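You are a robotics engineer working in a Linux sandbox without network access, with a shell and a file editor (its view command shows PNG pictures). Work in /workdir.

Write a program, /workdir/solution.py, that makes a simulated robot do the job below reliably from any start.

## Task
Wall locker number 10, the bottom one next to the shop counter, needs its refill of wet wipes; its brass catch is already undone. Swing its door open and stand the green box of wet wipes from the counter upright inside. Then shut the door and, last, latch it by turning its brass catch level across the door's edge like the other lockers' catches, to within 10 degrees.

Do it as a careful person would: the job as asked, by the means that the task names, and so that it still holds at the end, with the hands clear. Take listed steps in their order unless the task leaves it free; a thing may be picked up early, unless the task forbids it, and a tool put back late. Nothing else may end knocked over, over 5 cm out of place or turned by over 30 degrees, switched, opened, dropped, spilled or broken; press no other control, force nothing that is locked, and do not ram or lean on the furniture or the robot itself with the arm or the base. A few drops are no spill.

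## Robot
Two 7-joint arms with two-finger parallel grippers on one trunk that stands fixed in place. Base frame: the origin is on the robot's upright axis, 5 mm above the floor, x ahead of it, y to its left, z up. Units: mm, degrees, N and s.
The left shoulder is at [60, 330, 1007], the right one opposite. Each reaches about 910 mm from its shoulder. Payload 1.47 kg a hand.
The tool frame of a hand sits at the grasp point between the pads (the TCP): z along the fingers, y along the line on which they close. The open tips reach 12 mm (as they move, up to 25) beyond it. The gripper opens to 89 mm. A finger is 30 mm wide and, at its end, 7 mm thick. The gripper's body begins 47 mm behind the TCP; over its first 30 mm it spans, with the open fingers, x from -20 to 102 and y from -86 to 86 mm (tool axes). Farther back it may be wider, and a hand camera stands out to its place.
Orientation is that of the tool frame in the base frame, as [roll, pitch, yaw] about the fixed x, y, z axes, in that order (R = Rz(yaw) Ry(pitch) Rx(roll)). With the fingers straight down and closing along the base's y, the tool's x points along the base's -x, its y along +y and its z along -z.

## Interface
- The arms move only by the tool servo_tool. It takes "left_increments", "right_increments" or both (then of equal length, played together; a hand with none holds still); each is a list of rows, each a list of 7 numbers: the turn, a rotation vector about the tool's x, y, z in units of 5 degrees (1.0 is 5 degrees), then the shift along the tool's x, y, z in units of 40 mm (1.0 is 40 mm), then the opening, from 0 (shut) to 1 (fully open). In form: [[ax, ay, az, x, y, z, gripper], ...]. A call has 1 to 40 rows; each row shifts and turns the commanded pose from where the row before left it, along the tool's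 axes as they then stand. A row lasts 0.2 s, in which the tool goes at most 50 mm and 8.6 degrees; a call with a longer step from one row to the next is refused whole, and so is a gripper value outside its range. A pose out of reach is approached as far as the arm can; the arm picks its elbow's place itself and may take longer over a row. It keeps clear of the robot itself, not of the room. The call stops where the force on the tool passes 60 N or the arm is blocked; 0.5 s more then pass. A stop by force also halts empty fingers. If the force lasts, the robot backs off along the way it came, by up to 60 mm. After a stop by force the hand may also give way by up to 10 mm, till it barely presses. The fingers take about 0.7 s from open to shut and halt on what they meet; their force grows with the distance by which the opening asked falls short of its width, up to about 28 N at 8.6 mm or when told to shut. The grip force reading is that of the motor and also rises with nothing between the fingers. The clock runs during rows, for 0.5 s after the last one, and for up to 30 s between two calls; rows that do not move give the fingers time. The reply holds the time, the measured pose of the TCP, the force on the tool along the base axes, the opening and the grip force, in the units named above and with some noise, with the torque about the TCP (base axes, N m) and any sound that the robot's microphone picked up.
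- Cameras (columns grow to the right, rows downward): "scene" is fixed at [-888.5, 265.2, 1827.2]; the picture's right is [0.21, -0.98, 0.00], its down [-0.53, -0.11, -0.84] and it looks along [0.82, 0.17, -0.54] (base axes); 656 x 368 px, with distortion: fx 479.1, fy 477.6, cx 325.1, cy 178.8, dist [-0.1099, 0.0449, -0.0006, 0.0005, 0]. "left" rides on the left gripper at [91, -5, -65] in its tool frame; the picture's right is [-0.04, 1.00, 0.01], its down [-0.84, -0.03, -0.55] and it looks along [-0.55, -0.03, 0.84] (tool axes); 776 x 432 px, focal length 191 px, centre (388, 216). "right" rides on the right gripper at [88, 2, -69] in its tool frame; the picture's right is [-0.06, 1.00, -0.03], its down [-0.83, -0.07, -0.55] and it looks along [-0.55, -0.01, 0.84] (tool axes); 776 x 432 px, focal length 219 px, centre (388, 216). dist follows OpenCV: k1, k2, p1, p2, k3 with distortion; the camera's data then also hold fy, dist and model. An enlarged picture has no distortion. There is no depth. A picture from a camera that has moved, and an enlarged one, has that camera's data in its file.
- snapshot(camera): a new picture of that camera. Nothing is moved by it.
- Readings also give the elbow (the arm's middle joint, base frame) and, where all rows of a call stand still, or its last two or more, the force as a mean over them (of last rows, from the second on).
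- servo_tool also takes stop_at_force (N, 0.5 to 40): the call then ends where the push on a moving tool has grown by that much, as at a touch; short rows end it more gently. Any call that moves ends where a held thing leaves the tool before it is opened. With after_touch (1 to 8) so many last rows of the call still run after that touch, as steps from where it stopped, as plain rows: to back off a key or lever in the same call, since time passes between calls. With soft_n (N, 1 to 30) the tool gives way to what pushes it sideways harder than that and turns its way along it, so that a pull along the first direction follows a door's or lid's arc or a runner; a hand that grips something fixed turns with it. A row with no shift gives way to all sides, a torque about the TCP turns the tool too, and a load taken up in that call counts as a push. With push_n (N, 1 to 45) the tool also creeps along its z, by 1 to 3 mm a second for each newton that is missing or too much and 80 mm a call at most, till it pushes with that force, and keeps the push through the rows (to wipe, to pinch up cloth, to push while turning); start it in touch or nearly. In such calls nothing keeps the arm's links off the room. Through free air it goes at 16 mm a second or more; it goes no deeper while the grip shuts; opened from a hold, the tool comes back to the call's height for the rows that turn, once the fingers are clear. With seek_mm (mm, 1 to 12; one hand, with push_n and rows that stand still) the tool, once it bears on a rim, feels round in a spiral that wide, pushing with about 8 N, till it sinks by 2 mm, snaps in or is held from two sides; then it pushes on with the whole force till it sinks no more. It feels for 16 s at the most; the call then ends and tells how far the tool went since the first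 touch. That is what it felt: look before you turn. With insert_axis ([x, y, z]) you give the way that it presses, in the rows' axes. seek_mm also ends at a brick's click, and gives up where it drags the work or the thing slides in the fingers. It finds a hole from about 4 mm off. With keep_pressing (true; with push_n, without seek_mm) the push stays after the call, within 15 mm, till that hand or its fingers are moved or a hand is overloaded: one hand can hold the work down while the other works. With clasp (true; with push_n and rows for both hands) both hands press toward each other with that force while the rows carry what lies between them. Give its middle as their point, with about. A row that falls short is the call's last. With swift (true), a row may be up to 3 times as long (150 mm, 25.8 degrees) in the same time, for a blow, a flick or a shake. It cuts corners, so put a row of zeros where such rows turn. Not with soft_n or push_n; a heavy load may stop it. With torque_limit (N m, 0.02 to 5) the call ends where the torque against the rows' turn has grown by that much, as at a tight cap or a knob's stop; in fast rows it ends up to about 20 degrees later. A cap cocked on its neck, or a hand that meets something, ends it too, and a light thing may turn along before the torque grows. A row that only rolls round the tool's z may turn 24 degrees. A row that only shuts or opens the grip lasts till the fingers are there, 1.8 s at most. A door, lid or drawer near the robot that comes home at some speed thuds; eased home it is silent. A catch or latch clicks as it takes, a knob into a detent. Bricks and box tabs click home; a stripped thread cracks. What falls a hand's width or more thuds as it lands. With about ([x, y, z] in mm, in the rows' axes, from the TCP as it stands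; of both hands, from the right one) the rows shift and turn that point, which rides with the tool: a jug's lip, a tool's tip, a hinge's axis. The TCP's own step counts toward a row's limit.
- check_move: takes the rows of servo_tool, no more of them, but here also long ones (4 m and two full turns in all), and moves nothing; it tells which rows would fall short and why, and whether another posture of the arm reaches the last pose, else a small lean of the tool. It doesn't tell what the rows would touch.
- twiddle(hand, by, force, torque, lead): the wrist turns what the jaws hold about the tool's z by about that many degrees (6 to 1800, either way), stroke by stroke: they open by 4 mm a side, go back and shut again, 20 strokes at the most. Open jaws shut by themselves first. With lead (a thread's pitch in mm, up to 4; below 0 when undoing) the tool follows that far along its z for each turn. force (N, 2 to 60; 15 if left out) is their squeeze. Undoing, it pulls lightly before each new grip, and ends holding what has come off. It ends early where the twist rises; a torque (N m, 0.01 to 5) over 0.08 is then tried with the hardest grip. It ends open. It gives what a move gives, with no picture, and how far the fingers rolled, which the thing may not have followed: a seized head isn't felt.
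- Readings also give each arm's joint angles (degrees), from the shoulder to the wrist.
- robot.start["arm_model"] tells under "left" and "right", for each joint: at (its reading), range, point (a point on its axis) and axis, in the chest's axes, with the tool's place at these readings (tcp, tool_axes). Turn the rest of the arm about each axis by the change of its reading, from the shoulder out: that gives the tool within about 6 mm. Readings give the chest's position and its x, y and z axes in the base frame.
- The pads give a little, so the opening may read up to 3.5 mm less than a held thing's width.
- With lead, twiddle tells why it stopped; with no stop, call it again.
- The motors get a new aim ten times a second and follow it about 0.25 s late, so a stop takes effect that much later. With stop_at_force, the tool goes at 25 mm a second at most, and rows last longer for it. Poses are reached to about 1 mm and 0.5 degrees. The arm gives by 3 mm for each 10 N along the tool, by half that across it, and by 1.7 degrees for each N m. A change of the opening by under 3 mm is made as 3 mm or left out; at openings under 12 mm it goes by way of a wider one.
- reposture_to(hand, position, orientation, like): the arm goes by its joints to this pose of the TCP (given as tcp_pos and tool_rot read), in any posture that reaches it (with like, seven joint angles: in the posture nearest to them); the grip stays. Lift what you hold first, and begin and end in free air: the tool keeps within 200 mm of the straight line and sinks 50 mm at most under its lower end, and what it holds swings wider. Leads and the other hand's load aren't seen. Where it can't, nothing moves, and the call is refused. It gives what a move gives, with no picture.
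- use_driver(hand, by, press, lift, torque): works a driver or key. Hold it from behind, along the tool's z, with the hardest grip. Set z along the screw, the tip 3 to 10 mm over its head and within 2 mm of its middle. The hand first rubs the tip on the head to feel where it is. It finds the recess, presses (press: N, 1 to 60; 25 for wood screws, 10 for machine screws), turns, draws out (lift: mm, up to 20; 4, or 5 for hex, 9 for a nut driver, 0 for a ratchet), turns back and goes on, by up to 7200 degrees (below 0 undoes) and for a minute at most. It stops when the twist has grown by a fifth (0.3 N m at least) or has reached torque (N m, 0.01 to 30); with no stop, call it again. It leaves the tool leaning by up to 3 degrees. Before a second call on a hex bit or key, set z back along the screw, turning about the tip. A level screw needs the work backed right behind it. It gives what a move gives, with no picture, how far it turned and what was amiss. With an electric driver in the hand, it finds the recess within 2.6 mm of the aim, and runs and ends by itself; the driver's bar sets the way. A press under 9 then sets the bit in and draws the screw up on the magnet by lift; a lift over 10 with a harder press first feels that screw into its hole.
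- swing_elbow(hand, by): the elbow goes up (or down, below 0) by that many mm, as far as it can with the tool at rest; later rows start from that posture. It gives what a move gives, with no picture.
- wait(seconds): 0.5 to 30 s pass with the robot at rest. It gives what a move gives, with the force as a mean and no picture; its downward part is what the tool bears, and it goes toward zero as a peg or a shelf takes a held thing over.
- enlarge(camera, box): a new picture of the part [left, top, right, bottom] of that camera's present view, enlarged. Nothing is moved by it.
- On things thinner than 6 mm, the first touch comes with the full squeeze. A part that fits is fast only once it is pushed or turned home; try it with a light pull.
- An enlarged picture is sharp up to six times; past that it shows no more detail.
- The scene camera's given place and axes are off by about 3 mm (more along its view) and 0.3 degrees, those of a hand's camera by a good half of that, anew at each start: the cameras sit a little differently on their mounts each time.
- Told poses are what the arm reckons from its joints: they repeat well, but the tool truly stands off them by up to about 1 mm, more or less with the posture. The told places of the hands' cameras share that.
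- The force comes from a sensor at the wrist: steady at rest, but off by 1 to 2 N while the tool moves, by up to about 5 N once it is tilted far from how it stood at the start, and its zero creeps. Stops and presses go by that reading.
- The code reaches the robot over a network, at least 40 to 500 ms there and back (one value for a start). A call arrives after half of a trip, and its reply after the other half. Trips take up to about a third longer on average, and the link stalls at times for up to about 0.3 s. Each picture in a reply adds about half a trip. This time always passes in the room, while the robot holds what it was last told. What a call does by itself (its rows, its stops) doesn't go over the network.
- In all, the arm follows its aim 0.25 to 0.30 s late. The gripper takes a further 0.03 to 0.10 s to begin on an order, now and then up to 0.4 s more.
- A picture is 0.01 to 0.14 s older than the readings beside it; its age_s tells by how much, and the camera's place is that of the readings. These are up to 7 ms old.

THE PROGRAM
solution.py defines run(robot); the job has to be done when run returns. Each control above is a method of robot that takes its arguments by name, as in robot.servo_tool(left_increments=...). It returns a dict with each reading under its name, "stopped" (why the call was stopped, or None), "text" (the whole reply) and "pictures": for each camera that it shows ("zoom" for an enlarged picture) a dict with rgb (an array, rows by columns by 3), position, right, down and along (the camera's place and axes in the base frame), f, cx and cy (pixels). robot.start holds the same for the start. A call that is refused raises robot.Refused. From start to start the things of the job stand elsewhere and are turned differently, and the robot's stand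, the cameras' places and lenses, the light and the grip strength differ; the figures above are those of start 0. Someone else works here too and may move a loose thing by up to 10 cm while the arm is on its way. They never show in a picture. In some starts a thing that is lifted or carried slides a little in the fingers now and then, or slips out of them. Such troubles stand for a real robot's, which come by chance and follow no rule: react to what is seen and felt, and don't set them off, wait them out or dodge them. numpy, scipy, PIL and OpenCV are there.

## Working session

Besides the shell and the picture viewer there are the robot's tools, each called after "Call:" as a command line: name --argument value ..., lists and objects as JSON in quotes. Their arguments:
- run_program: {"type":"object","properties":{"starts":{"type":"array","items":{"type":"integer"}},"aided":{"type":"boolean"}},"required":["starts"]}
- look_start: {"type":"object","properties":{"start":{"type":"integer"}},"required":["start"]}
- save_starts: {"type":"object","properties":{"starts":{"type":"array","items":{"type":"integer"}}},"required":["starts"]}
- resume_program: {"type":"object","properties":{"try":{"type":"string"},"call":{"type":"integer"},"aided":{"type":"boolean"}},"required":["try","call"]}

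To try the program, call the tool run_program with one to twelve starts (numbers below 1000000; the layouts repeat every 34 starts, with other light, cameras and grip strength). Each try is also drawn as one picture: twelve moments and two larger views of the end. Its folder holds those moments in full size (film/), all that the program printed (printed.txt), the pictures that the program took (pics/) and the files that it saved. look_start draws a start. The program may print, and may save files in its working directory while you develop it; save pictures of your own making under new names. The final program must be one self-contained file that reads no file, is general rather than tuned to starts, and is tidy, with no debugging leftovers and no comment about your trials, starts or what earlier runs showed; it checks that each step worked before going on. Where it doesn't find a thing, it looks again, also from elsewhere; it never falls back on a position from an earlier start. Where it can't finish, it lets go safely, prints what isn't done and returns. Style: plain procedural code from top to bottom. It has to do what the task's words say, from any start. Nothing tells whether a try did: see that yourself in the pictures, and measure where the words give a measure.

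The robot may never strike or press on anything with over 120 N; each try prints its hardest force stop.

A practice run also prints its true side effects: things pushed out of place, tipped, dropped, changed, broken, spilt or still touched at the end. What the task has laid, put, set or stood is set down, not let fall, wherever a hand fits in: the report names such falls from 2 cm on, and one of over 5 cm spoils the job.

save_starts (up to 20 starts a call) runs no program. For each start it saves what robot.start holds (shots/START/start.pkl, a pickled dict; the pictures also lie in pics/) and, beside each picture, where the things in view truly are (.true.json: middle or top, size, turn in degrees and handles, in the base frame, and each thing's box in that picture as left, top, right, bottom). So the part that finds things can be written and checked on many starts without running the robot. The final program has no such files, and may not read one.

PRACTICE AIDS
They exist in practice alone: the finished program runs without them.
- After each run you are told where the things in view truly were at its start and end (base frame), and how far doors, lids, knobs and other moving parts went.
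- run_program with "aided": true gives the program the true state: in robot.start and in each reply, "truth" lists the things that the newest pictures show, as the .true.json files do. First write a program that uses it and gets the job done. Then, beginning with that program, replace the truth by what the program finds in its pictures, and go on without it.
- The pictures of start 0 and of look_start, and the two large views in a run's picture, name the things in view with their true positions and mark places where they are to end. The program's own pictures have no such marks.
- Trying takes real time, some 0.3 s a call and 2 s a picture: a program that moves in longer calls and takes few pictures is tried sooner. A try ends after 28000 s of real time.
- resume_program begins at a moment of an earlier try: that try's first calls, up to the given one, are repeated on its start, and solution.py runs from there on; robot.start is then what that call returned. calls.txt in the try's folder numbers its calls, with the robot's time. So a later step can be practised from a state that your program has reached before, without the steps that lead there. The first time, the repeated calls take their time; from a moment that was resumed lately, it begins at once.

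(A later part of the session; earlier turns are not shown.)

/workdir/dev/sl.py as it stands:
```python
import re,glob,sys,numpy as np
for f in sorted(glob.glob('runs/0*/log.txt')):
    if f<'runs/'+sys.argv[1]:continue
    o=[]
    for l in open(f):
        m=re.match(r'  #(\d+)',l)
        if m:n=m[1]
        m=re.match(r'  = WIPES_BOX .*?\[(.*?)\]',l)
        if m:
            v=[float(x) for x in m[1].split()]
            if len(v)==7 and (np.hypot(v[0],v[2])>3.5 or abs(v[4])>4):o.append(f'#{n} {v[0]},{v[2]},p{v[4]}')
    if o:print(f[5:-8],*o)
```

Call:
run_program --starts '[209,215,219,230,231,233,235,236,237,232]' --aided true

```text
start 209: the program ran to its end; ended at 216 s after 118 calls; force stops 0; side effects: none; picture: runs/031_start209/film.png
truly, at the start (base frame, mm): locker ten door middle [683.0, -234.0, 1153.0], turned to 0.0 degrees (shut 0.0, open 88.0); wet wipes box middle [840.0, 92.0, 945.0], turned -127.0 degrees; locker ten catch middle [568.0, -321.0, 1181.0], turned to 90.0 degrees (shut 0.0, open 90.0); locker eight door middle [470.0, -431.0, 1393.0], turned to 0.0 degrees (shut 0.0, open 88.0); locker eleven door middle [470.0, -431.0, 1153.0], turned to 0.0 degrees (shut 0.0, open 88.0); locker seven catch middle [574.0, -315.0, 1412.0], turned to -0.0 degrees (shut 0.0, open 90.0); locker eleven catch middle [361.0, -512.0, 1172.0], turned to -0.0 degrees (shut 0.0, open 90.0); locker eight catch middle [361.0, -512.0, 1412.0], turned to -0.0 degrees (shut 0.0, open 90.0); locker seven door middle [683.0, -234.0, 1393.0], turned to 0.0 degrees (shut 0.0, open 88.0); locker five door middle [470.0, -431.0, 1633.0], turned to 0.0 degrees (shut 0.0, open 88.0); locker nine door middle [257.0, -627.0, 1393.0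], turned to 0.0 degrees (shut 0.0, open 88.0); locker twelve door middle [257.0, -627.0, 1153.0], turned to 0.0 degrees (shut 0.0, open 88.0)
truly, at the end (base frame, mm): locker ten door middle [683.0, -234.0, 1153.0], turned to 0.0 degrees (shut 0.0, open 88.0); locker ten catch middle [574.0, -315.0, 1172.0], turned to 0.0 degrees (shut 0.0, open 90.0); locker nine door middle [257.0, -627.0, 1393.0], turned to 0.0 degrees (shut 0.0, open 88.0); locker twelve door middle [257.0, -627.0, 1153.0], turned to 0.0 degrees (shut 0.0, open 88.0); locker eight catch middle [361.0, -512.0, 1412.0], turned to -0.0 degrees (shut 0.0, open 90.0); locker nine catch middle [148.0, -709.0, 1412.0], turned to -0.0 degrees (shut 0.0, open 90.0); locker eleven catch middle [361.0, -512.0, 1172.0], turned to -0.0 degrees (shut 0.0, open 90.0); locker twelve catch middle [148.0, -709.0, 1172.0], turned to -0.0 degrees (shut 0.0, open 90.0); locker seven catch middle [574.0, -315.0, 1412.0], turned to -0.0 degrees (shut 0.0, open 90.0); locker eleven door middle [470.0, -431.0, 1153.0], turned to 0.0 degrees (shut 0.0, open 88.0); locker seven door middle [683.0, -234.0, 1393.0], turned to 0.0 degrees (shut 0.0, open 88.0); strawberry cologne bottle middle [-81.0, -724.0, 1291.0], turned 139.0 degrees; locker eight door middle [470.0, -431.0, 1393.0], turned to 0.0 degrees (shut 0.0, open 88.0); talc cologne bottle middle [-35.0, -774.0, 1291.0], turned 148.0 degrees; strawberry cologne bottle middle [-128.0, -673.0, 1291.0], turned 146.0 degrees; talc cologne bottle middle [8.0, -825.0, 1291.0], turned 124.0 degrees
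truly, parts that move: locker ten door turns from 0 (shut) to 88 (open) degrees: 0 at the start, 0 to 84.5 on the way, 0 at the end; locker ten catch turns from 0 (shut) to 90 (open) degrees: 90 at the start, -0 to 90 on the way, 0 at the end; locker eight door turns from 0 (shut) to 88 (open) degrees: 0 at the start, 0 to 0 on the way, 0 at the end; locker eleven door turns from 0 (shut) to 88 (open) degrees: 0 at the start, 0 to 0 on the way, 0 at the end; locker seven catch turns from 0 (shut) to 90 (open) degrees: -0 at the start, -0 to -0 on the way, -0 at the end; locker eleven catch turns from 0 (shut) to 90 (open) degrees: -0 at the start, -0 to -0 on the way, -0 at the end; locker eight catch turns from 0 (shut) to 90 (open) degrees: -0 at the start, -0 to -0 on the way, -0 at the end; locker seven door turns from 0 (shut) to 88 (open) degrees: 0 at the start, 0 to 0 on the way, 0 at the end
> pick_up_box | > turn_catch | Done: locker 10 is filled and latched

start 215: the program ran to its end; ended at 249 s after 156 calls; force stops 0; side effects: none; picture: runs/031_start215/film.png
truly, at the start (base frame, mm): locker ten door middle [668.0, -243.0, 1147.0], turned to 0.0 degrees (shut 0.0, open 88.0); wet wipes box middle [801.0, 73.0, 940.0], turned 173.0 degrees; locker ten catch middle [554.0, -334.0, 1176.0], turned to 90.0 degrees (shut 0.0, open 90.0); locker eight door middle [459.0, -445.0, 1387.0], turned to 0.0 degrees (shut 0.0, open 88.0); locker eleven door middle [459.0, -445.0, 1147.0], turned to 0.0 degrees (shut 0.0, open 88.0); locker eleven catch middle [352.0, -529.0, 1167.0], turned to -0.0 degrees (shut 0.0, open 90.0); locker seven catch middle [561.0, -327.0, 1407.0], turned to -0.0 degrees (shut 0.0, open 90.0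); locker seven door middle [668.0, -243.0, 1387.0], turned to 0.0 degrees (shut 0.0, open 88.0); locker nine door middle [251.0, -647.0, 1387.0], turned to 0.0 degrees (shut 0.0, open 88.0); locker twelve door middle [251.0, -647.0, 1147.0], turned to 0.0 degrees (shut 0.0, open 88.0)
truly, at the end (base frame, mm): locker ten door middle [668.0, -243.0, 1147.0], turned to 0.0 degrees (shut 0.0, open 88.0); locker ten catch middle [561.0, -327.0, 1167.0], turned to 0.0 degrees (shut 0.0, open 90.0); locker nine door middle [251.0, -647.0, 1387.0], turned to 0.0 degrees (shut 0.0, open 88.0); locker eight catch middle [352.0, -529.0, 1407.0], turned to -0.0 degrees (shut 0.0, open 90.0); locker twelve door middle [251.0, -647.0, 1147.0], turned to 0.0 degrees (shut 0.0, open 88.0); locker eleven catch middle [352.0, -529.0, 1167.0], turned to -0.0 degrees (shut 0.0, open 90.0); locker nine catch middle [144.0, -731.0, 1407.0], turned to -0.0 degrees (shut 0.0, open 90.0); locker twelve catch middle [144.0, -731.0, 1167.0], turned to -0.0 degrees (shut 0.0, open 90.0); locker eleven door middle [459.0, -445.0, 1147.0], turned to 0.0 degrees (shut 0.0, open 88.0); locker eight door middle [459.0, -445.0, 1387.0], turned to 0.0 degrees (shut 0.0, open 88.0); locker seven catch middle [561.0, -327.0, 1407.0], turned to -0.0 degrees (shut 0.0, open 90.0); locker seven door middle [668.0, -243.0, 1387.0], turned to 0.0 degrees (shut 0.0, open 88.0); strawberry cologne bottle middle [-85.0, -751.0, 1286.0], turned 141.0 degrees; talc cologne bottle middle [-38.0, -801.0, 1286.0], turned 150.0 degrees; strawberry cologne bottle middle [-133.0, -702.0, 1286.0], turned 147.0 degrees; locker six door middle [251.0, -647.0, 1627.0], turned to 0.0 degrees (shut 0.0, open 88.0)
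truly, parts that move: locker ten door turns from 0 (shut) to 88 (open) degrees: 0 at the start, 0 to 84.7 on the way, 0 at the end; locker ten catch turns from 0 (shut) to 90 (open) degrees: 90 at the start, -0 to 90 on the way, 0 at the end; locker eight door turns from 0 (shut) to 88 (open) degrees: 0 at the start, 0 to 0 on the way, 0 at the end; locker eleven door turns from 0 (shut) to 88 (open) degrees: 0 at the start, 0 to 0 on the way, 0 at the end; locker eleven catch turns from 0 (shut) to 90 (open) degrees: -0 at the start, -0 to -0 on the way, -0 at the end; locker seven catch turns from 0 (shut) to 90 (open) degrees: -0 at the start, -0 to -0 on the way, -0 at the end; locker seven door turns from 0 (shut) to 88 (open) degrees: 0 at the start, 0 to 0 on the way, 0 at the end; locker nine door turns from 0 (shut) to 88 (open) degrees: 0 at the start, 0 to 0 on the way, 0 at the end
> pick_up_box | > hand_over | > turn_catch | Done: locker 10 is filled and latched

start 219: the program ran to its end; ended at 245 s after 154 calls; force stops 0; side effects: none; picture: runs/031_start219/film.png
truly, at the start (base frame, mm): locker ten door middle [714.0, -184.0, 1148.0], turned to 0.0 degrees (shut 0.0, open 88.0); wet wipes box middle [922.0, 76.0, 946.0], turned -20.0 degrees; locker ten catch middle [609.0, -284.0, 1177.0], turned to 90.0 degrees (shut 0.0, open 90.0); locker eight door middle [525.0, -404.0, 1388.0], turned to 0.0 degrees (shut 0.0, open 88.0); locker eleven door middle [525.0, -404.0, 1148.0], turned to 0.0 degrees (shut 0.0, open 88.0); locker eleven catch middle [426.0, -498.0, 1168.0], turned to -0.0 degrees (shut 0.0, open 90.0); locker seven catch middle [615.0, -277.0, 1408.0], turned to -0.0 degrees (shut 0.0, open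 90.0); locker eight catch middle [426.0, -498.0, 1408.0], turned to -0.0 degrees (shut 0.0, open 90.0); locker seven door middle [714.0, -184.0, 1388.0], turned to 0.0 degrees (shut 0.0, open 88.0); locker nine door middle [337.0, -624.0, 1388.0], turned to 0.0 degrees (shut 0.0, open 88.0); locker twelve door middle [337.0, -624.0, 1148.0], turned to 0.0 degrees (shut 0.0, open 88.0); locker five door middle [525.0, -404.0, 1628.0], turned to 0.0 degrees (shut 0.0, open 88.0)
truly, at the end (base frame, mm): locker ten door middle [714.0, -184.0, 1148.0], turned to -0.0 degrees (shut 0.0, open 88.0); locker ten catch middle [615.0, -277.0, 1168.0], turned to 0.0 degrees (shut 0.0, open 90.0); locker nine door middle [337.0, -624.0, 1388.0], turned to 0.0 degrees (shut 0.0, open 88.0); locker nine catch middle [238.0, -718.0, 1408.0], turned to -0.0 degrees (shut 0.0, open 90.0); locker twelve catch middle [238.0, -718.0, 1168.0], turned to -0.0 degrees (shut 0.0, open 90.0); locker twelve door middle [337.0, -624.0, 1148.0], turned to 0.0 degrees (shut 0.0, open 88.0); locker eight catch middle [426.0, -498.0, 1408.0], turned to -0.0 degrees (shut 0.0, open 90.0); strawberry cologne bottle middle [12.0, -759.0, 1287.0], turned 146.0 degrees; strawberry cologne bottle middle [-41.0, -714.0, 1287.0], turned 153.0 degrees; talc cologne bottle middle [63.0, -804.0, 1287.0], turned 155.0 degrees; locker eleven catch middle [426.0, -498.0, 1168.0], turned to -0.0 degrees (shut 0.0, open 90.0); strawberry cologne bottle middle [-93.0, -670.0, 1287.0], turned 153.0 degrees; locker seven catch middle [615.0, -277.0, 1408.0], turned to -0.0 degrees (shut 0.0, open 90.0); locker eleven door middle [525.0, -404.0, 1148.0], turned to -0.0 degrees (shut 0.0, open 88.0); locker seven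 door middle [714.0, -184.0, 1388.0], turned to 0.0 degrees (shut 0.0, open 88.0); talc cologne bottle middle [112.0, -849.0, 1287.0], turned 131.0 degrees
truly, parts that move: locker ten door turns from 0 (shut) to 88 (open) degrees: 0 at the start, 0 to 85 on the way, -0 at the end; locker ten catch turns from 0 (shut) to 90 (open) degrees: 90 at the start, 0 to 90 on the way, 0 at the end; locker eight door turns from 0 (shut) to 88 (open) degrees: 0 at the start, 0 to 0 on the way, 0 at the end; locker eleven door turns from 0 (shut) to 88 (open) degrees: 0 at the start, 0 to 0 on the way, -0 at the end; locker eleven catch turns from 0 (shut) to 90 (open) degrees: -0 at the start, -0 to -0 on the way, -0 at the end; locker seven catch turns from 0 (shut) to 90 (open) degrees: -0 at the start, -0 to -0 on the way, -0 at the end; locker eight catch turns from 0 (shut) to 90 (open) degrees: -0 at the start, -0 to -0 on the way, -0 at the end; locker seven door turns from 0 (shut) to 88 (open) degrees: 0 at the start, 0 to 0 on the way, 0 at the end
> pick_up_box | > hand_over | > turn_catch | > turn_catch | Done: locker 10 is filled and latched

start 230: the program ran to its end; ended at 261 s after 168 calls; force stops 0; side effects: none; picture: runs/031_start230/film.png
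truly, at the start (base frame, mm): locker ten door middle [715.0, -177.0, 1143.0], turned to 0.0 degrees (shut 0.0, open 88.0); wet wipes box middle [865.0, 83.0, 940.0], turned -29.0 degrees; locker ten catch middle [609.0, -276.0, 1172.0], turned to 90.0 degrees (shut 0.0, open 90.0); locker eight door middle [524.0, -395.0, 1383.0], turned to 0.0 degrees (shut 0.0, open 88.0); locker eleven door middle [524.0, -395.0, 1143.0], turned to 0.0 degrees (shut 0.0, open 88.0); locker eleven catch middle [424.0, -488.0, 1163.0], turned to -0.0 degrees (shut 0.0, open 90.0); locker eight catch middle [424.0, -488.0, 1403.0], turned to -0.0 degrees (shut 0.0, open 90.0); locker seven catch middle [615.0, -270.0, 1403.0], turned to -0.0 degrees (shut 0.0, open 90.0); locker seven door middle [715.0, -177.0, 1383.0], turned to 0.0 degrees (shut 0.0, open 88.0); locker nine door middle [332.0, -613.0, 1383.0], turned to 0.0 degrees (shut 0.0, open 88.0); locker twelve door middle [332.0, -613.0, 1143.0], turned to 0.0 degrees (shut 0.0, open 88.0); locker five door middle [524.0, -395.0, 1623.0], turned to 0.0 degrees (shut 0.0, open 88.0)
truly, at the end (base frame, mm): locker ten door middle [715.0, -177.0, 1143.0], turned to 0.0 degrees (shut 0.0, open 88.0); locker ten catch middle [615.0, -270.0, 1163.0], turned to -0.0 degrees (shut 0.0, open 90.0); locker nine door middle [332.0, -613.0, 1383.0], turned to 0.0 degrees (shut 0.0, open 88.0); locker nine catch middle [232.0, -705.0, 1403.0], turned to -0.0 degrees (shut 0.0, open 90.0); locker eight catch middle [424.0, -488.0, 1403.0], turned to -0.0 degrees (shut 0.0, open 90.0); locker twelve door middle [332.0, -613.0, 1143.0], turned to 0.0 degrees (shut 0.0, open 88.0); locker twelve catch middle [232.0, -705.0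, 1163.0], turned to -0.0 degrees (shut 0.0, open 90.0); locker eleven catch middle [424.0, -488.0, 1163.0], turned to -0.0 degrees (shut 0.0, open 90.0); locker seven catch middle [615.0, -270.0, 1403.0], turned to -0.0 degrees (shut 0.0, open 90.0); strawberry cologne bottle middle [6.0, -744.0, 1282.0], turned 145.0 degrees; locker seven door middle [715.0, -177.0, 1383.0], turned to 0.0 degrees (shut 0.0, open 88.0); locker eleven door middle [524.0, -395.0, 1143.0], turned to 0.0 degrees (shut 0.0, open 88.0); talc cologne bottle middle [57.0, -790.0, 1282.0], turned 154.0 degrees; strawberry cologne bottle middle [-47.0, -698.0, 1282.0], turned 152.0 degrees; locker eight door middle [524.0, -395.0, 1383.0], turned to 0.0 degrees (shut 0.0, open 88.0); talc cologne bottle middle [105.0, -835.0, 1282.0], turned 130.0 degrees
truly, parts that move: locker ten door turns from 0 (shut) to 88 (open) degrees: 0 at the start, 0 to 85.6 on the way, 0 at the end; locker ten catch turns from 0 (shut) to 90 (open) degrees: 90 at the start, -0 to 90 on the way, -0 at the end; locker eight door turns from 0 (shut) to 88 (open) degrees: 0 at the start, 0 to 0 on the way, 0 at the end; locker eleven door turns from 0 (shut) to 88 (open) degrees: 0 at the start, 0 to 0 on the way, 0 at the end; locker eleven catch turns from 0 (shut) to 90 (open) degrees: -0 at the start, -0 to -0 on the way, -0 at the end; locker eight catch turns from 0 (shut) to 90 (open) degrees: -0 at the start, -0 to -0 on the way, -0 at the end; locker seven catch turns from 0 (shut) to 90 (open) degrees: -0 at the start, -0 to -0 on the way, -0 at the end; locker seven door turns from 0 (shut) to 88 (open) degrees: 0 at the start, 0 to 0 on the way, 0 at the end
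> pick_up_box | > hand_over | > turn_catch | > turn_catch | Done: locker 10 is filled and latched

start 231: the program ran to its end; ended at 302 s after 173 calls; force stops 0; side effects: none; picture: runs/031_start231/film.png
truly, at the start (base frame, mm): locker ten door middle [717.0, -287.0, 1156.0], turned to 0.0 degrees (shut 0.0, open 88.0); wet wipes box middle [859.0, 103.0, 953.0], turned -148.0 degrees; locker ten catch middle [600.0, -374.0, 1184.0], turned to 90.0 degrees (shut 0.0, open 90.0); locker eight door middle [502.0, -482.0, 1396.0], turned to 0.0 degrees (shut 0.0, open 88.0); locker eleven door middle [502.0, -482.0, 1156.0], turned to 0.0 degrees (shut 0.0, open 88.0); locker eleven catch middle [392.0, -562.0, 1175.0], turned to -0.0 degrees (shut 0.0, open 90.0); locker eight catch middle [392.0, -562.0, 1415.0], turned to -0.0 degrees (shut 0.0, open 90.0); locker seven catch middle [607.0, -368.0, 1415.0], turned to -0.0 degrees (shut 0.0, open 90.0); locker seven door middle [717.0, -287.0, 1396.0], turned to 0.0 degrees (shut 0.0, open 88.0); locker nine door middle [287.0, -676.0, 1396.0], turned to 0.0 degrees (shut 0.0, open 88.0); locker twelve door middle [287.0, -676.0, 1156.0], turned to 0.0 degrees (shut 0.0, open 88.0)
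truly, at the end (base frame, mm): locker ten door middle [717.0, -287.0, 1156.0], turned to 0.0 degrees (shut 0.0, open 88.0); locker ten catch middle [607.0, -368.0, 1175.0], turned to -0.0 degrees (shut 0.0, open 90.0); locker seven catch middle [607.0, -368.0, 1415.0], turned to -0.0 degrees (shut 0.0, open 90.0); locker eleven door middle [502.0, -482.0, 1156.0], turned to 0.0 degrees (shut 0.0, open 88.0); locker seven door middle [717.0, -287.0, 1396.0], turned to 0.0 degrees (shut 0.0, open 88.0); locker eight door middle [502.0, -482.0, 1396.0], turned to 0.0 degrees (shut 0.0, open 88.0); locker eleven catch middle [392.0, -562.0, 1175.0], turned to -0.0 degrees (shut 0.0, open 90.0); locker eight catch middle [392.0, -562.0, 1415.0], turned to -0.0 degrees (shut 0.0, open 90.0)
truly, parts that move: locker ten door turns from 0 (shut) to 88 (open) degrees: 0 at the start, 0 to 85 on the way, 0 at the end; locker ten catch turns from 0 (shut) to 90 (open) degrees: 90 at the start, -0 to 90 on the way, -0 at the end; locker eight door turns from 0 (shut) to 88 (open) degrees: 0 at the start, 0 to 0 on the way, 0 at the end; locker eleven door turns from 0 (shut) to 88 (open) degrees: 0 at the start, 0 to 0 on the way, 0 at the end; locker eleven catch turns from 0 (shut) to 90 (open) degrees: -0 at the start, -0 to -0 on the way, -0 at the end; locker eight catch turns from 0 (shut) to 90 (open) degrees: -0 at the start, -0 to -0 on the way, -0 at the end; locker seven catch turns from 0 (shut) to 90 (open) degrees: -0 at the start, -0 to -0 on the way, -0 at the end; locker seven door turns from 0 (shut) to 88 (open) degrees: 0 at the start, 0 to 0 on the way, 0 at the end
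> pick_up_box | > hand_over | > turn_catch | Done: locker 10 is filled and latched

start 233: the program ran to its end; ended at 291 s after 171 calls; force stops 0; side effects: none; picture: runs/031_start233/film.png
truly, at the start (base frame, mm): locker ten door middle [636.0, 317.0, 1156.0], turned to 0.0 degrees (shut 0.0, open 88.0); wet wipes box middle [507.0, 644.0, 947.0], turned 61.0 degrees; locker ten catch middle [626.0, 172.0, 1185.0], turned to 90.0 degrees (shut 0.0, open 90.0); locker eight door middle [644.0, 27.0, 1396.0], turned to 0.0 degrees (shut 0.0, open 88.0); locker eleven door middle [644.0, 27.0, 1156.0], turned to 0.0 degrees (shut 0.0, open 88.0); locker eleven catch middle [634.0, -109.0, 1176.0], turned to -0.0 degrees (shut 0.0, open 90.0); locker eight catch middle [634.0, -109.0, 1416.0], turned to -0.0 degrees (shut 0.0, open 90.0); locker seven catch middle [626.0, 181.0, 1416.0], turned to -0.0 degrees (shut 0.0, open 90.0); locker seven door middle [636.0, 317.0, 1396.0], turned to 0.0 degrees (shut 0.0, open 88.0)
truly, at the end (base frame, mm): locker ten door middle [636.0, 317.0, 1156.0], turned to 0.0 degrees (shut 0.0, open 88.0); wet wipes box middle [726.0, 330.0, 1103.0], turned 16.0 degrees; locker ten catch middle [626.0, 181.0, 1176.0], turned to 0.0 degrees (shut 0.0, open 90.0); locker seven catch middle [626.0, 181.0, 1416.0], turned to -0.0 degrees (shut 0.0, open 90.0); locker eleven catch middle [634.0, -109.0, 1176.0], turned to -0.0 degrees (shut 0.0, open 90.0); locker eleven door middle [644.0, 27.0, 1156.0], turned to 0.0 degrees (shut 0.0, open 88.0); locker seven door middle [636.0, 317.0, 1396.0], turned to 0.0 degrees (shut 0.0, open 88.0); locker eight catch middle [634.0, -109.0, 1416.0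], turned to -0.0 degrees (shut 0.0, open 90.0); locker twelve door middle [652.0, -263.0, 1156.0], turned to 0.0 degrees (shut 0.0, open 88.0); locker eight door middle [644.0, 27.0, 1396.0], turned to 0.0 degrees (shut 0.0, open 88.0); locker nine door middle [652.0, -263.0, 1396.0], turned to 0.0 degrees (shut 0.0, open 88.0); locker twelve catch middle [642.0, -399.0, 1176.0], turned to -0.0 degrees (shut 0.0, open 90.0); locker nine catch middle [642.0, -399.0, 1416.0], turned to -0.0 degrees (shut 0.0, open 90.0)
truly, parts that move: locker ten door turns from 0 (shut) to 88 (open) degrees: 0 at the start, 0 to 84.1 on the way, 0 at the end; locker ten catch turns from 0 (shut) to 90 (open) degrees: 90 at the start, -0 to 90 on the way, 0 at the end; locker eight door turns from 0 (shut) to 88 (open) degrees: 0 at the start, 0 to 0 on the way, 0 at the end; locker eleven door turns from 0 (shut) to 88 (open) degrees: 0 at the start, 0 to 0 on the way, 0 at the end; locker eleven catch turns from 0 (shut) to 90 (open) degrees: -0 at the start, -0 to -0 on the way, -0 at the end; locker eight catch turns from 0 (shut) to 90 (open) degrees: -0 at the start, -0 to -0 on the way, -0 at the end; locker seven catch turns from 0 (shut) to 90 (open) degrees: -0 at the start, -0 to -0 on the way, -0 at the end; locker seven door turns from 0 (shut) to 88 (open) degrees: 0 at the start, 0 to 0 on the way, 0 at the end
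> pick_up_box | > hand_over | > hand_over | > turn_catch | Done: locker 10 is filled and latched

start 235: the program ran to its end; ended at 258 s after 146 calls; force stops 0; side effects: none; picture: runs/031_start235/film.png
truly, at the start (base frame, mm): locker ten door middle [559.0, -251.0, 1152.0], turned to 0.0 degrees (shut 0.0, open 88.0); wet wipes box middle [682.0, 133.0, 944.0], turned 144.0 degrees; locker ten catch middle [447.0, -343.0, 1180.0], turned to 90.0 degrees (shut 0.0, open 90.0); locker seven catch middle [454.0, -337.0, 1411.0], turned to -0.0 degrees (shut 0.0, open 90.0); locker eight door middle [354.0, -456.0, 1392.0], turned to 0.0 degrees (shut 0.0, open 88.0); locker eight catch middle [249.0, -542.0, 1411.0], turned to -0.0 degrees (shut 0.0, open 90.0); locker eleven door middle [354.0, -456.0, 1152.0], turned to 0.0 degrees (shut 0.0, open 88.0); locker seven door middle [559.0, -251.0, 1392.0], turned to 0.0 degrees (shut 0.0, open 88.0); locker eleven catch middle [249.0, -542.0, 1171.0], turned to -0.0 degrees (shut 0.0, open 90.0); locker five door middle [354.0, -456.0, 1632.0], turned to 0.0 degrees (shut 0.0, open 88.0); card reader cancel key middle [542.0, 199.0, 910.0], slid to -0.0 (shut 0.0, open 2.0); card reader enter key middle [566.0, 176.0, 910.0], slid to -0.0 (shut 0.0, open 2.0); card reader five key middle [577.0, 210.0, 916.0], slid to -0.0 (shut 0.0, open 2.0); locker four door middle [559.0, -251.0, 1632.0], turned to 0.0 degrees (shut 0.0, open 88.0); locker nine door middle [149.0, -661.0, 1392.0], turned to 0.0 degrees (shut 0.0, open 88.0)
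truly, at the end (base frame, mm): locker ten door middle [559.0, -251.0, 1152.0], turned to -0.0 degrees (shut 0.0, open 88.0); wet wipes box middle [614.0, -312.0, 1100.0], turned -45.0 degrees; locker ten catch middle [454.0, -337.0, 1171.0], turned to 0.1 degrees (shut 0.0, open 90.0); locker eight door middle [354.0, -456.0, 1392.0], turned to 0.0 degrees (shut 0.0, open 88.0); locker eleven door middle [354.0, -456.0, 1152.0], turned to 0.0 degrees (shut 0.0, open 88.0); locker seven catch middle [454.0, -337.0, 1411.0], turned to -0.0 degrees (shut 0.0, open 90.0); locker eight catch middle [249.0, -542.0, 1411.0], turned to -0.0 degrees (shut 0.0, open 90.0); locker eleven catch middle [249.0, -542.0, 1171.0], turned to -0.0 degrees (shut 0.0, open 90.0); locker seven door middle [559.0, -251.0, 1392.0], turned to 0.0 degrees (shut 0.0, open 88.0); locker five door middle [354.0, -456.0, 1632.0], turned to 0.0 degrees (shut 0.0, open 88.0); locker nine door middle [149.0, -661.0, 1392.0], turned to 0.0 degrees (shut 0.0, open 88.0); locker twelve door middle [149.0, -661.0, 1152.0], turned to 0.0 degrees (shut 0.0, open 88.0); locker four door middle [559.0, -251.0, 1632.0], turned to 0.0 degrees (shut 0.0, open 88.0)
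truly, parts that move: locker ten door turns from 0 (shut) to 88 (open) degrees: 0 at the start, 0 to 85 on the way, -0 at the end; locker ten catch turns from 0 (shut) to 90 (open) degrees: 90 at the start, 0.1 to 90 on the way, 0.1 at the end; locker seven catch turns from 0 (shut) to 90 (open) degrees: -0 at the start, -0 to -0 on the way, -0 at the end; locker eight door turns from 0 (shut) to 88 (open) degrees: 0 at the start, 0 to 0 on the way, 0 at the end; locker eight catch turns from 0 (shut) to 90 (open) degrees: -0 at the start, -0 to -0 on the way, -0 at the end; locker eleven door turns from 0 (shut) to 88 (open) degrees: 0 at the start, 0 to 0 on the way, 0 at the end; locker seven door turns from 0 (shut) to 88 (open) degrees: 0 at the start, 0 to 0 on the way, 0 at the end; locker eleven catch turns from 0 (shut) to 90 (open) degrees: -0 at the start, -0 to -0 on the way, -0 at the end
> pick_up_box | > hand_over | > turn_catch | > turn_catch | Done: locker 10 is filled and latched

start 236: the program ran to its end; ended at 257 s after 154 calls; force stops 0; side effects: none; picture: runs/031_start236/film.png
truly, at the start (base frame, mm): locker ten door middle [561.0, -169.0, 1139.0], turned to 0.0 degrees (shut 0.0, open 88.0); wet wipes box middle [739.0, 129.0, 930.0], turned -43.0 degrees; locker ten catch middle [457.0, -270.0, 1167.0], turned to 90.0 degrees (shut 0.0, open 90.0); locker eight door middle [374.0, -390.0, 1379.0], turned to 0.0 degrees (shut 0.0, open 88.0); locker seven catch middle [463.0, -263.0, 1398.0], turned to -0.0 degrees (shut 0.0, open 90.0); locker eleven door middle [374.0, -390.0, 1139.0], turned to 0.0 degrees (shut 0.0, open 88.0); locker eleven catch middle [276.0, -484.0, 1158.0], turned to -0.0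 degrees (shut 0.0, open 90.0); locker eight catch middle [276.0, -484.0, 1398.0], turned to -0.0 degrees (shut 0.0, open 90.0); locker seven door middle [561.0, -169.0, 1379.0], turned to 0.0 degrees (shut 0.0, open 88.0); locker five door middle [374.0, -390.0, 1619.0], turned to 0.0 degrees (shut 0.0, open 88.0); locker nine door middle [187.0, -611.0, 1379.0], turned to 0.0 degrees (shut 0.0, open 88.0); locker twelve door middle [187.0, -611.0, 1139.0], turned to 0.0 degrees (shut 0.0, open 88.0); locker four door middle [561.0, -169.0, 1619.0], turned to 0.0 degrees (shut 0.0, open 88.0)
truly, at the end (base frame, mm): locker ten door middle [561.0, -169.0, 1139.0], turned to 0.0 degrees (shut 0.0, open 88.0); locker ten catch middle [463.0, -263.0, 1159.0], turned to 0.0 degrees (shut 0.0, open 90.0); locker seven catch middle [463.0, -263.0, 1398.0], turned to -0.0 degrees (shut 0.0, open 90.0); locker seven door middle [561.0, -169.0, 1379.0], turned to 0.0 degrees (shut 0.0, open 88.0); locker eleven door middle [374.0, -390.0, 1139.0], turned to 0.0 degrees (shut 0.0, open 88.0); locker eight door middle [374.0, -390.0, 1379.0], turned to 0.0 degrees (shut 0.0, open 88.0); locker eleven catch middle [276.0, -484.0, 1158.0], turned to -0.0 degrees (shut 0.0, open 90.0); locker eight catch middle [276.0, -484.0, 1398.0], turned to -0.0 degrees (shut 0.0, open 90.0); locker four door middle [561.0, -169.0, 1619.0], turned to 0.0 degrees (shut 0.0, open 88.0); locker five door middle [374.0, -390.0, 1619.0], turned to 0.0 degrees (shut 0.0, open 88.0)
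truly, parts that move: locker ten door turns from 0 (shut) to 88 (open) degrees: 0 at the start, 0 to 84.1 on the way, 0 at the end; locker ten catch turns from 0 (shut) to 90 (open) degrees: 90 at the start, -0 to 90 on the way, 0 at the end; locker eight door turns from 0 (shut) to 88 (open) degrees: 0 at the start, 0 to 0 on the way, 0 at the end; locker seven catch turns from 0 (shut) to 90 (open) degrees: -0 at the start, -0 to -0 on the way, -0 at the end; locker eleven door turns from 0 (shut) to 88 (open) degrees: 0 at the start, 0 to 0 on the way, 0 at the end; locker eleven catch turns from 0 (shut) to 90 (open) degrees: -0 at the start, -0 to -0 on the way, -0 at the end; locker eight catch turns from 0 (shut) to 90 (open) degrees: -0 at the start, -0 to -0 on the way, -0 at the end; locker seven door turns from 0 (shut) to 88 (open) degrees: 0 at the start, 0 to 0 on the way, 0 at the end
> pick_up_box | > hand_over | < travel FALSE | < can_follow FALSE | > turn_catch | Done: locker 10 is filled and latched

start 237: the program ran to its end; ended at 246 s after 146 calls; force stops 0; side effects: none; picture: runs/031_start237/film.png
truly, at the start (base frame, mm): locker ten door middle [696.0, -170.0, 1154.0], turned to 0.0 degrees (shut 0.0, open 88.0); wet wipes box middle [883.0, 129.0, 945.0], turned 151.0 degrees; locker ten catch middle [587.0, -265.0, 1183.0], turned to 90.0 degrees (shut 0.0, open 90.0); locker eight door middle [497.0, -381.0, 1394.0], turned to 0.0 degrees (shut 0.0, open 88.0); locker eight catch middle [394.0, -470.0, 1414.0], turned to -0.0 degrees (shut 0.0, open 90.0); locker eleven catch middle [394.0, -470.0, 1174.0], turned to -0.0 degrees (shut 0.0, open 90.0); locker seven catch middle [593.0, -259.0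, 1414.0], turned to -0.0 degrees (shut 0.0, open 90.0); locker eleven door middle [497.0, -381.0, 1154.0], turned to 0.0 degrees (shut 0.0, open 88.0); locker nine door middle [298.0, -592.0, 1394.0], turned to 0.0 degrees (shut 0.0, open 88.0); locker five door middle [497.0, -381.0, 1634.0], turned to 0.0 degrees (shut 0.0, open 88.0); locker twelve door middle [298.0, -592.0, 1154.0], turned to 0.0 degrees (shut 0.0, open 88.0); locker seven door middle [696.0, -170.0, 1394.0], turned to 0.0 degrees (shut 0.0, open 88.0)
truly, at the end (base frame, mm): locker ten door middle [696.0, -170.0, 1154.0], turned to 0.0 degrees (shut 0.0, open 88.0); locker ten catch middle [593.0, -259.0, 1174.0], turned to -0.0 degrees (shut 0.0, open 90.0); locker nine door middle [298.0, -592.0, 1394.0], turned to 0.0 degrees (shut 0.0, open 88.0); locker eight catch middle [394.0, -470.0, 1414.0], turned to -0.0 degrees (shut 0.0, open 90.0); locker twelve door middle [298.0, -592.0, 1154.0], turned to 0.0 degrees (shut 0.0, open 88.0); locker eleven catch middle [394.0, -470.0, 1174.0], turned to -0.0 degrees (shut 0.0, open 90.0); locker twelve catch middle [195.0, -681.0, 1174.0], turned to -0.0 degrees (shut 0.0, open 90.0); locker eight door middle [497.0, -381.0, 1394.0], turned to 0.0 degrees (shut 0.0, open 88.0); locker seven catch middle [593.0, -259.0, 1414.0], turned to -0.0 degrees (shut 0.0, open 90.0); locker eleven door middle [497.0, -381.0, 1154.0], turned to 0.0 degrees (shut 0.0, open 88.0); locker seven door middle [696.0, -170.0, 1394.0], turned to 0.0 degrees (shut 0.0, open 88.0); strawberry cologne bottle middle [-33.0, -711.0, 1293.0], turned 143.0 degrees; talc cologne bottle middle [16.0, -759.0, 1293.0], turned 152.0 degrees; strawberry cologne bottle middle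 [-84.0, -664.0, 1293.0], turned 150.0 degrees; locker six door middle [298.0, -592.0, 1634.0], turned to 0.0 degrees (shut 0.0, open 88.0); talc cologne bottle middle [63.0, -806.0, 1293.0], turned 128.0 degrees
truly, parts that move: locker ten door turns from 0 (shut) to 88 (open) degrees: 0 at the start, 0 to 84.9 on the way, 0 at the end; locker ten catch turns from 0 (shut) to 90 (open) degrees: 90 at the start, -0 to 90 on the way, -0 at the end; locker eight door turns from 0 (shut) to 88 (open) degrees: 0 at the start, 0 to 0 on the way, 0 at the end; locker eight catch turns from 0 (shut) to 90 (open) degrees: -0 at the start, -0 to -0 on the way, -0 at the end; locker eleven catch turns from 0 (shut) to 90 (open) degrees: -0 at the start, -0 to -0 on the way, -0 at the end; locker seven catch turns from 0 (shut) to 90 (open) degrees: -0 at the start, -0 to -0 on the way, -0 at the end; locker eleven door turns from 0 (shut) to 88 (open) degrees: 0 at the start, 0 to 0 on the way, 0 at the end; locker nine door turns from 0 (shut) to 88 (open) degrees: 0 at the start, 0 to 0 on the way, 0 at the end
> pick_up_box | > hand_over | > turn_catch | Done: locker 10 is filled and latched

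start 232: the program ran to its end; ended at 252 s after 143 calls; force stops 0; side effects: none; picture: runs/031_start232/film.png
truly, at the start (base frame, mm): locker ten door middle [563.0, -176.0, 1146.0], turned to 0.0 degrees (shut 0.0, open 88.0); wet wipes box middle [691.0, 188.0, 940.0], turned 88.0 degrees; locker ten catch middle [459.0, -277.0, 1175.0], turned to 90.0 degrees (shut 0.0, open 90.0); locker seven catch middle [465.0, -270.0, 1406.0], turned to -0.0 degrees (shut 0.0, open 90.0); locker eight door middle [376.0, -398.0, 1386.0], turned to 0.0 degrees (shut 0.0, open 88.0); locker eleven door middle [376.0, -398.0, 1146.0], turned to 0.0 degrees (shut 0.0, open 88.0); locker seven door middle [563.0, -176.0, 1386.0], turned to 0.0 degrees (shut 0.0, open 88.0); locker eleven catch middle [277.0, -492.0, 1166.0], turned to -0.0 degrees (shut 0.0, open 90.0); locker eight catch middle [277.0, -492.0, 1406.0], turned to -0.0 degrees (shut 0.0, open 90.0); locker five door middle [376.0, -398.0, 1626.0], turned to 0.0 degrees (shut 0.0, open 88.0); locker nine door middle [188.0, -619.0, 1386.0], turned to 0.0 degrees (shut 0.0, open 88.0); locker twelve door middle [188.0, -619.0, 1146.0], turned to 0.0 degrees (shut 0.0, open 88.0); locker four door middle [563.0, -176.0, 1626.0], turned to 0.0 degrees (shut 0.0, open 88.0)
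truly, at the end (base frame, mm): locker ten door middle [563.0, -176.0, 1146.0], turned to 0.0 degrees (shut 0.0, open 88.0); locker ten catch middle [465.0, -270.0, 1166.0], turned to -0.0 degrees (shut 0.0, open 90.0); locker eight door middle [376.0, -398.0, 1386.0], turned to 0.0 degrees (shut 0.0, open 88.0); locker eleven door middle [376.0, -398.0, 1146.0], turned to 0.0 degrees (shut 0.0, open 88.0); locker seven catch middle [465.0, -270.0, 1406.0], turned to -0.0 degrees (shut 0.0, open 90.0); locker eight catch middle [277.0, -492.0, 1406.0], turned to -0.0 degrees (shut 0.0, open 90.0); locker eleven catch middle [277.0, -492.0, 1166.0], turned to -0.0 degrees (shut 0.0, open 90.0); locker seven door middle [563.0, -176.0, 1386.0], turned to 0.0 degrees (shut 0.0, open 88.0); locker nine door middle [188.0, -619.0, 1386.0], turned to 0.0 degrees (shut 0.0, open 88.0); locker five door middle [376.0, -398.0, 1626.0], turned to 0.0 degrees (shut 0.0, open 88.0); locker twelve door middle [188.0, -619.0, 1146.0], turned to 0.0 degrees (shut 0.0, open 88.0)
truly, parts that move: locker ten door turns from 0 (shut) to 88 (open) degrees: 0 at the start, 0 to 84.5 on the way, 0 at the end; locker ten catch turns from 0 (shut) to 90 (open) degrees: 90 at the start, -0 to 90 on the way, -0 at the end; locker seven catch turns from 0 (shut) to 90 (open) degrees: -0 at the start, -0 to -0 on the way, -0 at the end; locker eight door turns from 0 (shut) to 88 (open) degrees: 0 at the start, 0 to 0 on the way, 0 at the end; locker eleven door turns from 0 (shut) to 88 (open) degrees: 0 at the start, 0 to 0 on the way, 0 at the end; locker seven door turns from 0 (shut) to 88 (open) degrees: 0 at the start, 0 to 0 on the way, 0 at the end; locker eleven catch turns from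 0 (shut) to 90 (open) degrees: -0 at the start, -0 to -0 on the way, -0 at the end; locker eight catch turns from 0 (shut) to 90 (open) degrees: -0 at the start, -0 to -0 on the way, -0 at the end
> pick_up_box | > hand_over | > turn_catch | Done: locker 10 is filled and latched
```

```bash
cd /workdir && export OMP_NUM_THREADS=1 OPENBLAS_NUM_THREADS=1 && python dev/st.py 031 | sed -E 's/ \| #[0-9]+ (open|shut) catch sh0.[0-9]+ \[[0-9.]+\]//g; s/ yaw [^|]*tilt 0\/0//g' | cut -c1-330; python dev/sl.py 031
```

```text
031_start209 trav7 pick5 open9 stow6 shut7 turn13 grip11 w74.2..74.2
031_start215 trav4 pick4 hand4 open10 shut14 turn9 grip16 w69.6..66.8 | #9 pick box sh0.82 [-8. 7.4 0.6] | #62 hand the held thing left the tool
031_start219 trav5 pick4 open7 stow4 shut9 turn10 surv3 grip16 w69.2..68.9 | #9 pick box sh0.73 [ 5.5 -4.1 0.4] | #136 turn the force on the tool changed by as much
031_start230 trav5 pick4 hand4 open18 stow4 shut8 turn12 grip22 w73.7..72.7 | #96 refused | #106 stow box sh0.78 [-5.1 0.1 -1.1] | #149 turn the force on the tool changed by as much
031_start231 trav4 pick4 open13 stow4 shut8 turn12 grip20 w68.3..67.2 | #9 pick box sh0.75 [ 0.7 -4.1 2.1]
031_start232 trav7 pick4 open9 hand3 stow5 shut5 turn16 grip17 w73.8..72.8 | #9 pick box sh0.41 [-5. 5.3 1.2] | #102 stow box sh0.8 [-5. -0.6 -0.8]
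031_start233 open6 shut3 turn9 grip12 w74.4..74.0 | #11 pick box sh0.69 [0.7 6. 1.6]
031_start235 open7 hand4 shut8 turn10 grip13 w68.4..67.6 | #9 pick box sh0.59 [-1.9 13.6 0.6] | #129 turn the force on the tool changed by as much
031_start236 open4 shut5 turn14 grip13 w74.4..74.0 | 
031_start237 trav3 hand3 open10 shut10 turn16 grip14 w67.6..67.3 | #10 pick box sh0.72 [-1.3 -4.5 0.1]
size bias [ 0.28 -0.01] [0.53628351 0.63316664]
031_start215 #30 28.5,13.0,p0.2 #97 0.9,4.1,p2.6 #107 0.3,4.2,p-0.2
031_start230 #88 -2.1,6.3,p1.2
031_start232 #49 -4.1,11.0,p1.3 #95 5.9,0.8,p6.4
031_start235 #49 -12.5,28.9,p-12.4 #67 3.5,9.6,p-8.3
031_start237 #87 -2.7,3.1,p5.8
```

```bash
cd /workdir && f() { sed 's/door=-*0.0 //; s/  */ /g; s/the force on the tool changed by as much as was asked/STOP/' | cut -c1-150; }; for x in 219:136 230:149 235:129; do echo "== $x"; grep -B9 -A3 "#${x#*:} servo" runs/031_start${x%:*}/log.txt | grep -E 'line_up|ALL_D|BRASS|servo' | f; done; echo; grep -B22 -A1 '#30 snap' runs/031_start215/log.txt | grep -E 'line_up|#2[4-9]|WIPES' | f;  grep -m2 '< line_up' runs/031_start215/log.txt runs/031_start235/log.txt; sed -n '/#22 /,/#50 /p' runs/031_start235/log.txt | grep -E ' l t|WIPES' | f
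```

```text
== 219:136
< line_up left 2 35
 = ALL_DOORS sh 0.71 sc 231 [ 0.1 0.3 0.4 -0. ] ERR [1.1 1.6 0.5] 0.16
 = BRASS_CATCH sh 0.76 sc 87 [-1.6 -0.3 0.2 89.9] ERR 0.0
 #135 servo l t220 n4 p[ -30.6 -275.2 152.8] F[ 2.1 1.2 -1.3] T[ -1 -19 -17] w30.4/0.1 catch=89.9
 #136 servo l t223 n14 p[ -24.7 -275.6 153. ] F[ 1.9 1.2 -1.3] T[ -1 -14 -16] w30.4/0.0 catch=89.9 STOP
 #137 servo l t224 n1 p[ -25.8 -275.8 151.9] F[ 1.9 1.3 -1.2] T[ -1 -16 -18] w30.4/0.1 catch=89.9
 #138 servo l t225 n2 p[ -25.7 -276.3 151.8] F[ 3.5 -0.9 -1. ] T[-12 -13 -13] w13.9/27.9 catch=89.9
 #139 servo l t226 n4 p[ -25.7 -271.7 151.2] F[ 2.8 -2.5 -1.3] T[ 80 -5 -23] w13.9/27.4 catch=76.9
== 230:149
< line_up left 2 36
 = ALL_DOORS sh 0.70 sc 244 [0.1 1. 1.5 0. ] ERR [ 0.8 2. -1. ] -0.15
 = BRASS_CATCH sh 0.75 sc 85 [-1.3 -0. 0.3 63. ] ERR -0.2
 #148 servo l t236 n4 p[ -30.1 -265.2 148.6] F[0. 0. 0.1] T[-4 5 3] w30.0/0.1 catch=63.2
 #149 servo l t239 n13 p[ -25.2 -265.5 148.6] F[ 0.1 -0. 0.2] T[-3 7 4] w30.0/0.0 catch=63.2 STOP
 #150 servo l t240 n1 p[ -26.3 -264.8 148.7] F[ 0.2 -0.1 0.2] T[-3 7 4] w30.0/0.0 catch=63.2
 #151 servo l t241 n2 p[ -26.9 -266. 149.5] F[ 0.5 -2.7 1.4] T[-8 10 -4] w13.9/27.5 catch=63.2
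 #152 servo l t242 n3 p[ -26.6 -263.1 147.5] F[-1.6 -3.7 3.5] T[ 61 34 -12] w13.9/28.6 catch=53.9
== 235:129
< line_up left 2 33
 = ALL_DOORS sh 0.72 sc 260 [-0.1 0.5 0.5 0. ] ERR [ 0.9 0.1 -0.3] -0.17
 = BRASS_CATCH sh 0.76 sc 86 [-1.8 -0.6 0.3 90. ] ERR 0.1
 #128 servo l t231 n4 p[ -30.3 -275.9 151.4] F[ 1.8 -0.6 1.3] T[ 0 20 7] w30.4/0.1 catch=89.9
 #129 servo l t234 n14 p[ -24.7 -277.5 151.6] F[ 1.1 -0. 1.4] T[ 1 23 7] w30.4/0.6 catch=89.9 STOP
 #130 servo l t235 n1 p[ -25.6 -277. 152.3] F[ 1.7 -0.6 1.5] T[ 1 22 8] w30.4/0.1 catch=89.9
 #131 servo l t236 n2 p[ -25.6 -276.8 151.9] F[0.8 0.1 1.5] T[-6 33 -3] w13.9/27.2 catch=89.9
 #132 servo l t238 n4 p[ -25.8 -272.2 151.3] F[ 2.2 -2.9 2.4] T[79 1 1] w14.5/28.1 catch=77.4

 = WIPES_BOX sh 0.84 sc 117 [ 0.7 -1.4 -0.4 -0.6 -0.3 0.5] ERR [-0.4 0.4 0.3] yaw 0.5 size [-0.3 -0.5] tilt 0/0
 #24 servo l t36 n1 p[-154.2 162.4 -56.6] F[ 1. 0.6 -3.7] T[-9 13 1] w69.2/10.2 catch=90.0
 #25 servo l t38 n2 p[-154.3 162.7 -55.1] F[ 0.5 0.4 -3.7] T[-6 8 0] w69.2/13.1 catch=90.0
 #26 servo l t38 n2 p[-154.3 162.8 -55.1] F[ 0.9 0.8 -3.4] T[-12 15 -1] w69.2/13.1 catch=90.0
 #27 servo l t40 n2 p[-154.5 162.2 -54.9] F[ 0.3 0.4 -3.6] T[-5 6 0] w68.8/16.0 catch=90.0
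 #28 servo l t41 n2 p[-154.7 163. -31.9] F[-0.1 0.1 1.8] T[18 -8 -2] w68.8/15.3 catch=90.0
 #29 servo l t43 n5 p[-154.6 161.3 5.8] F[ 0.4 0.1 -3.9] T[-1 0 -1] w68.4/13.7 catch=90.0
 = WIPES_BOX sh 0.90 sc 147 [28.5 0.7 13. -0.4 0.2 -0.2 -2.2] ERR [-0.4 0.7 0.3] yaw -0.5 size [-0.3 -3.1] tilt 1/1
runs/031_start215/log.txt:< line_up right 53  3
runs/031_start215/log.txt:< line_up left 156 (0, 52, [-33.0, 0.0, 36.0], False) 11
runs/031_start235/log.txt:< line_up right 53  3
runs/031_start235/log.txt:< line_up left 184 (0, 66, [-34.0, 0.0, 36.0], False) 25
 #22 servo l t39 n2 p[-212. 220. -62.3] F[ 0.1 -0.6 0.4] T[9 4 4] w73.9/0.0 catch=90.0
 #23 servo l t40 n2 p[-212. 220. -62.3] F[-0. -0.6 0.3] T[8 3 3] w70.8/0.2 catch=90.0
 #24 servo l t41 n2 p[-212.1 220. -62. ] F[ 0.1 -0.6 0.5] T[ 9 -5 6] w68.4/7.6 catch=90.0
 #25 servo l t43 n2 p[-212. 220. -61.9] F[ 0.1 -0.6 1.2] T[10 10 3] w67.9/12.2 catch=90.0
 #26 servo l t44 n1 p[-212.4 219.8 -56.8] F[ 0.1 -0.4 -1.1] T[6 6 2] w67.9/12.2 catch=90.0
 #27 servo l t46 n2 p[-211.7 219.5 -37.8] F[ 0.1 -0.5 -1. ] T[7 6 2] w67.9/12.6 catch=90.0
 #28 servo l t48 n5 p[-212.4 219.3 8.4] F[-0. -0.6 -0.9] T[8 5 3] w67.9/11.0 catch=90.0
 #30 repos l t52 dev 2 p[-306.7 217.7 36.3] F[-0.1 -0.1 0.2] T[ 3 -4 0] w67.9/11.2 catch=90.0
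 #31 repos l t53 dev 5 p[-418. 209.1 78.6] F[-0.4 0.6 -1.8] T[-8 -6 2] w67.9/11.8 catch=90.0
 #32 repos l t55 dev 3 p[-532. 176.4 141.1] F[ 0.1 1.3 -1. ] T[-16 -4 9] w67.9/11.6 catch=90.0
 #33 repos l t56 dev 6 p[-682.6 211.6 219.3] F[ 0.2 0.4 -1.2] T[-4 2 2] w67.9/11.7 catch=90.0
 #34 repos l t58 dev 2 p[-819.9 154.2 291.8] F[-0.1 -0.1 -1.4] T[ 1 -1 0] w67.9/11.4 catch=90.0
 = WIPES_BOX sh 0.76 sc 71 [-12.5 0.5 28.9 -0.4 -12.4 0.3 -0.7] ERR [-0.4 0.3 0.2] yaw -0.4 size [ 0. -1.9] tilt 36/36
```

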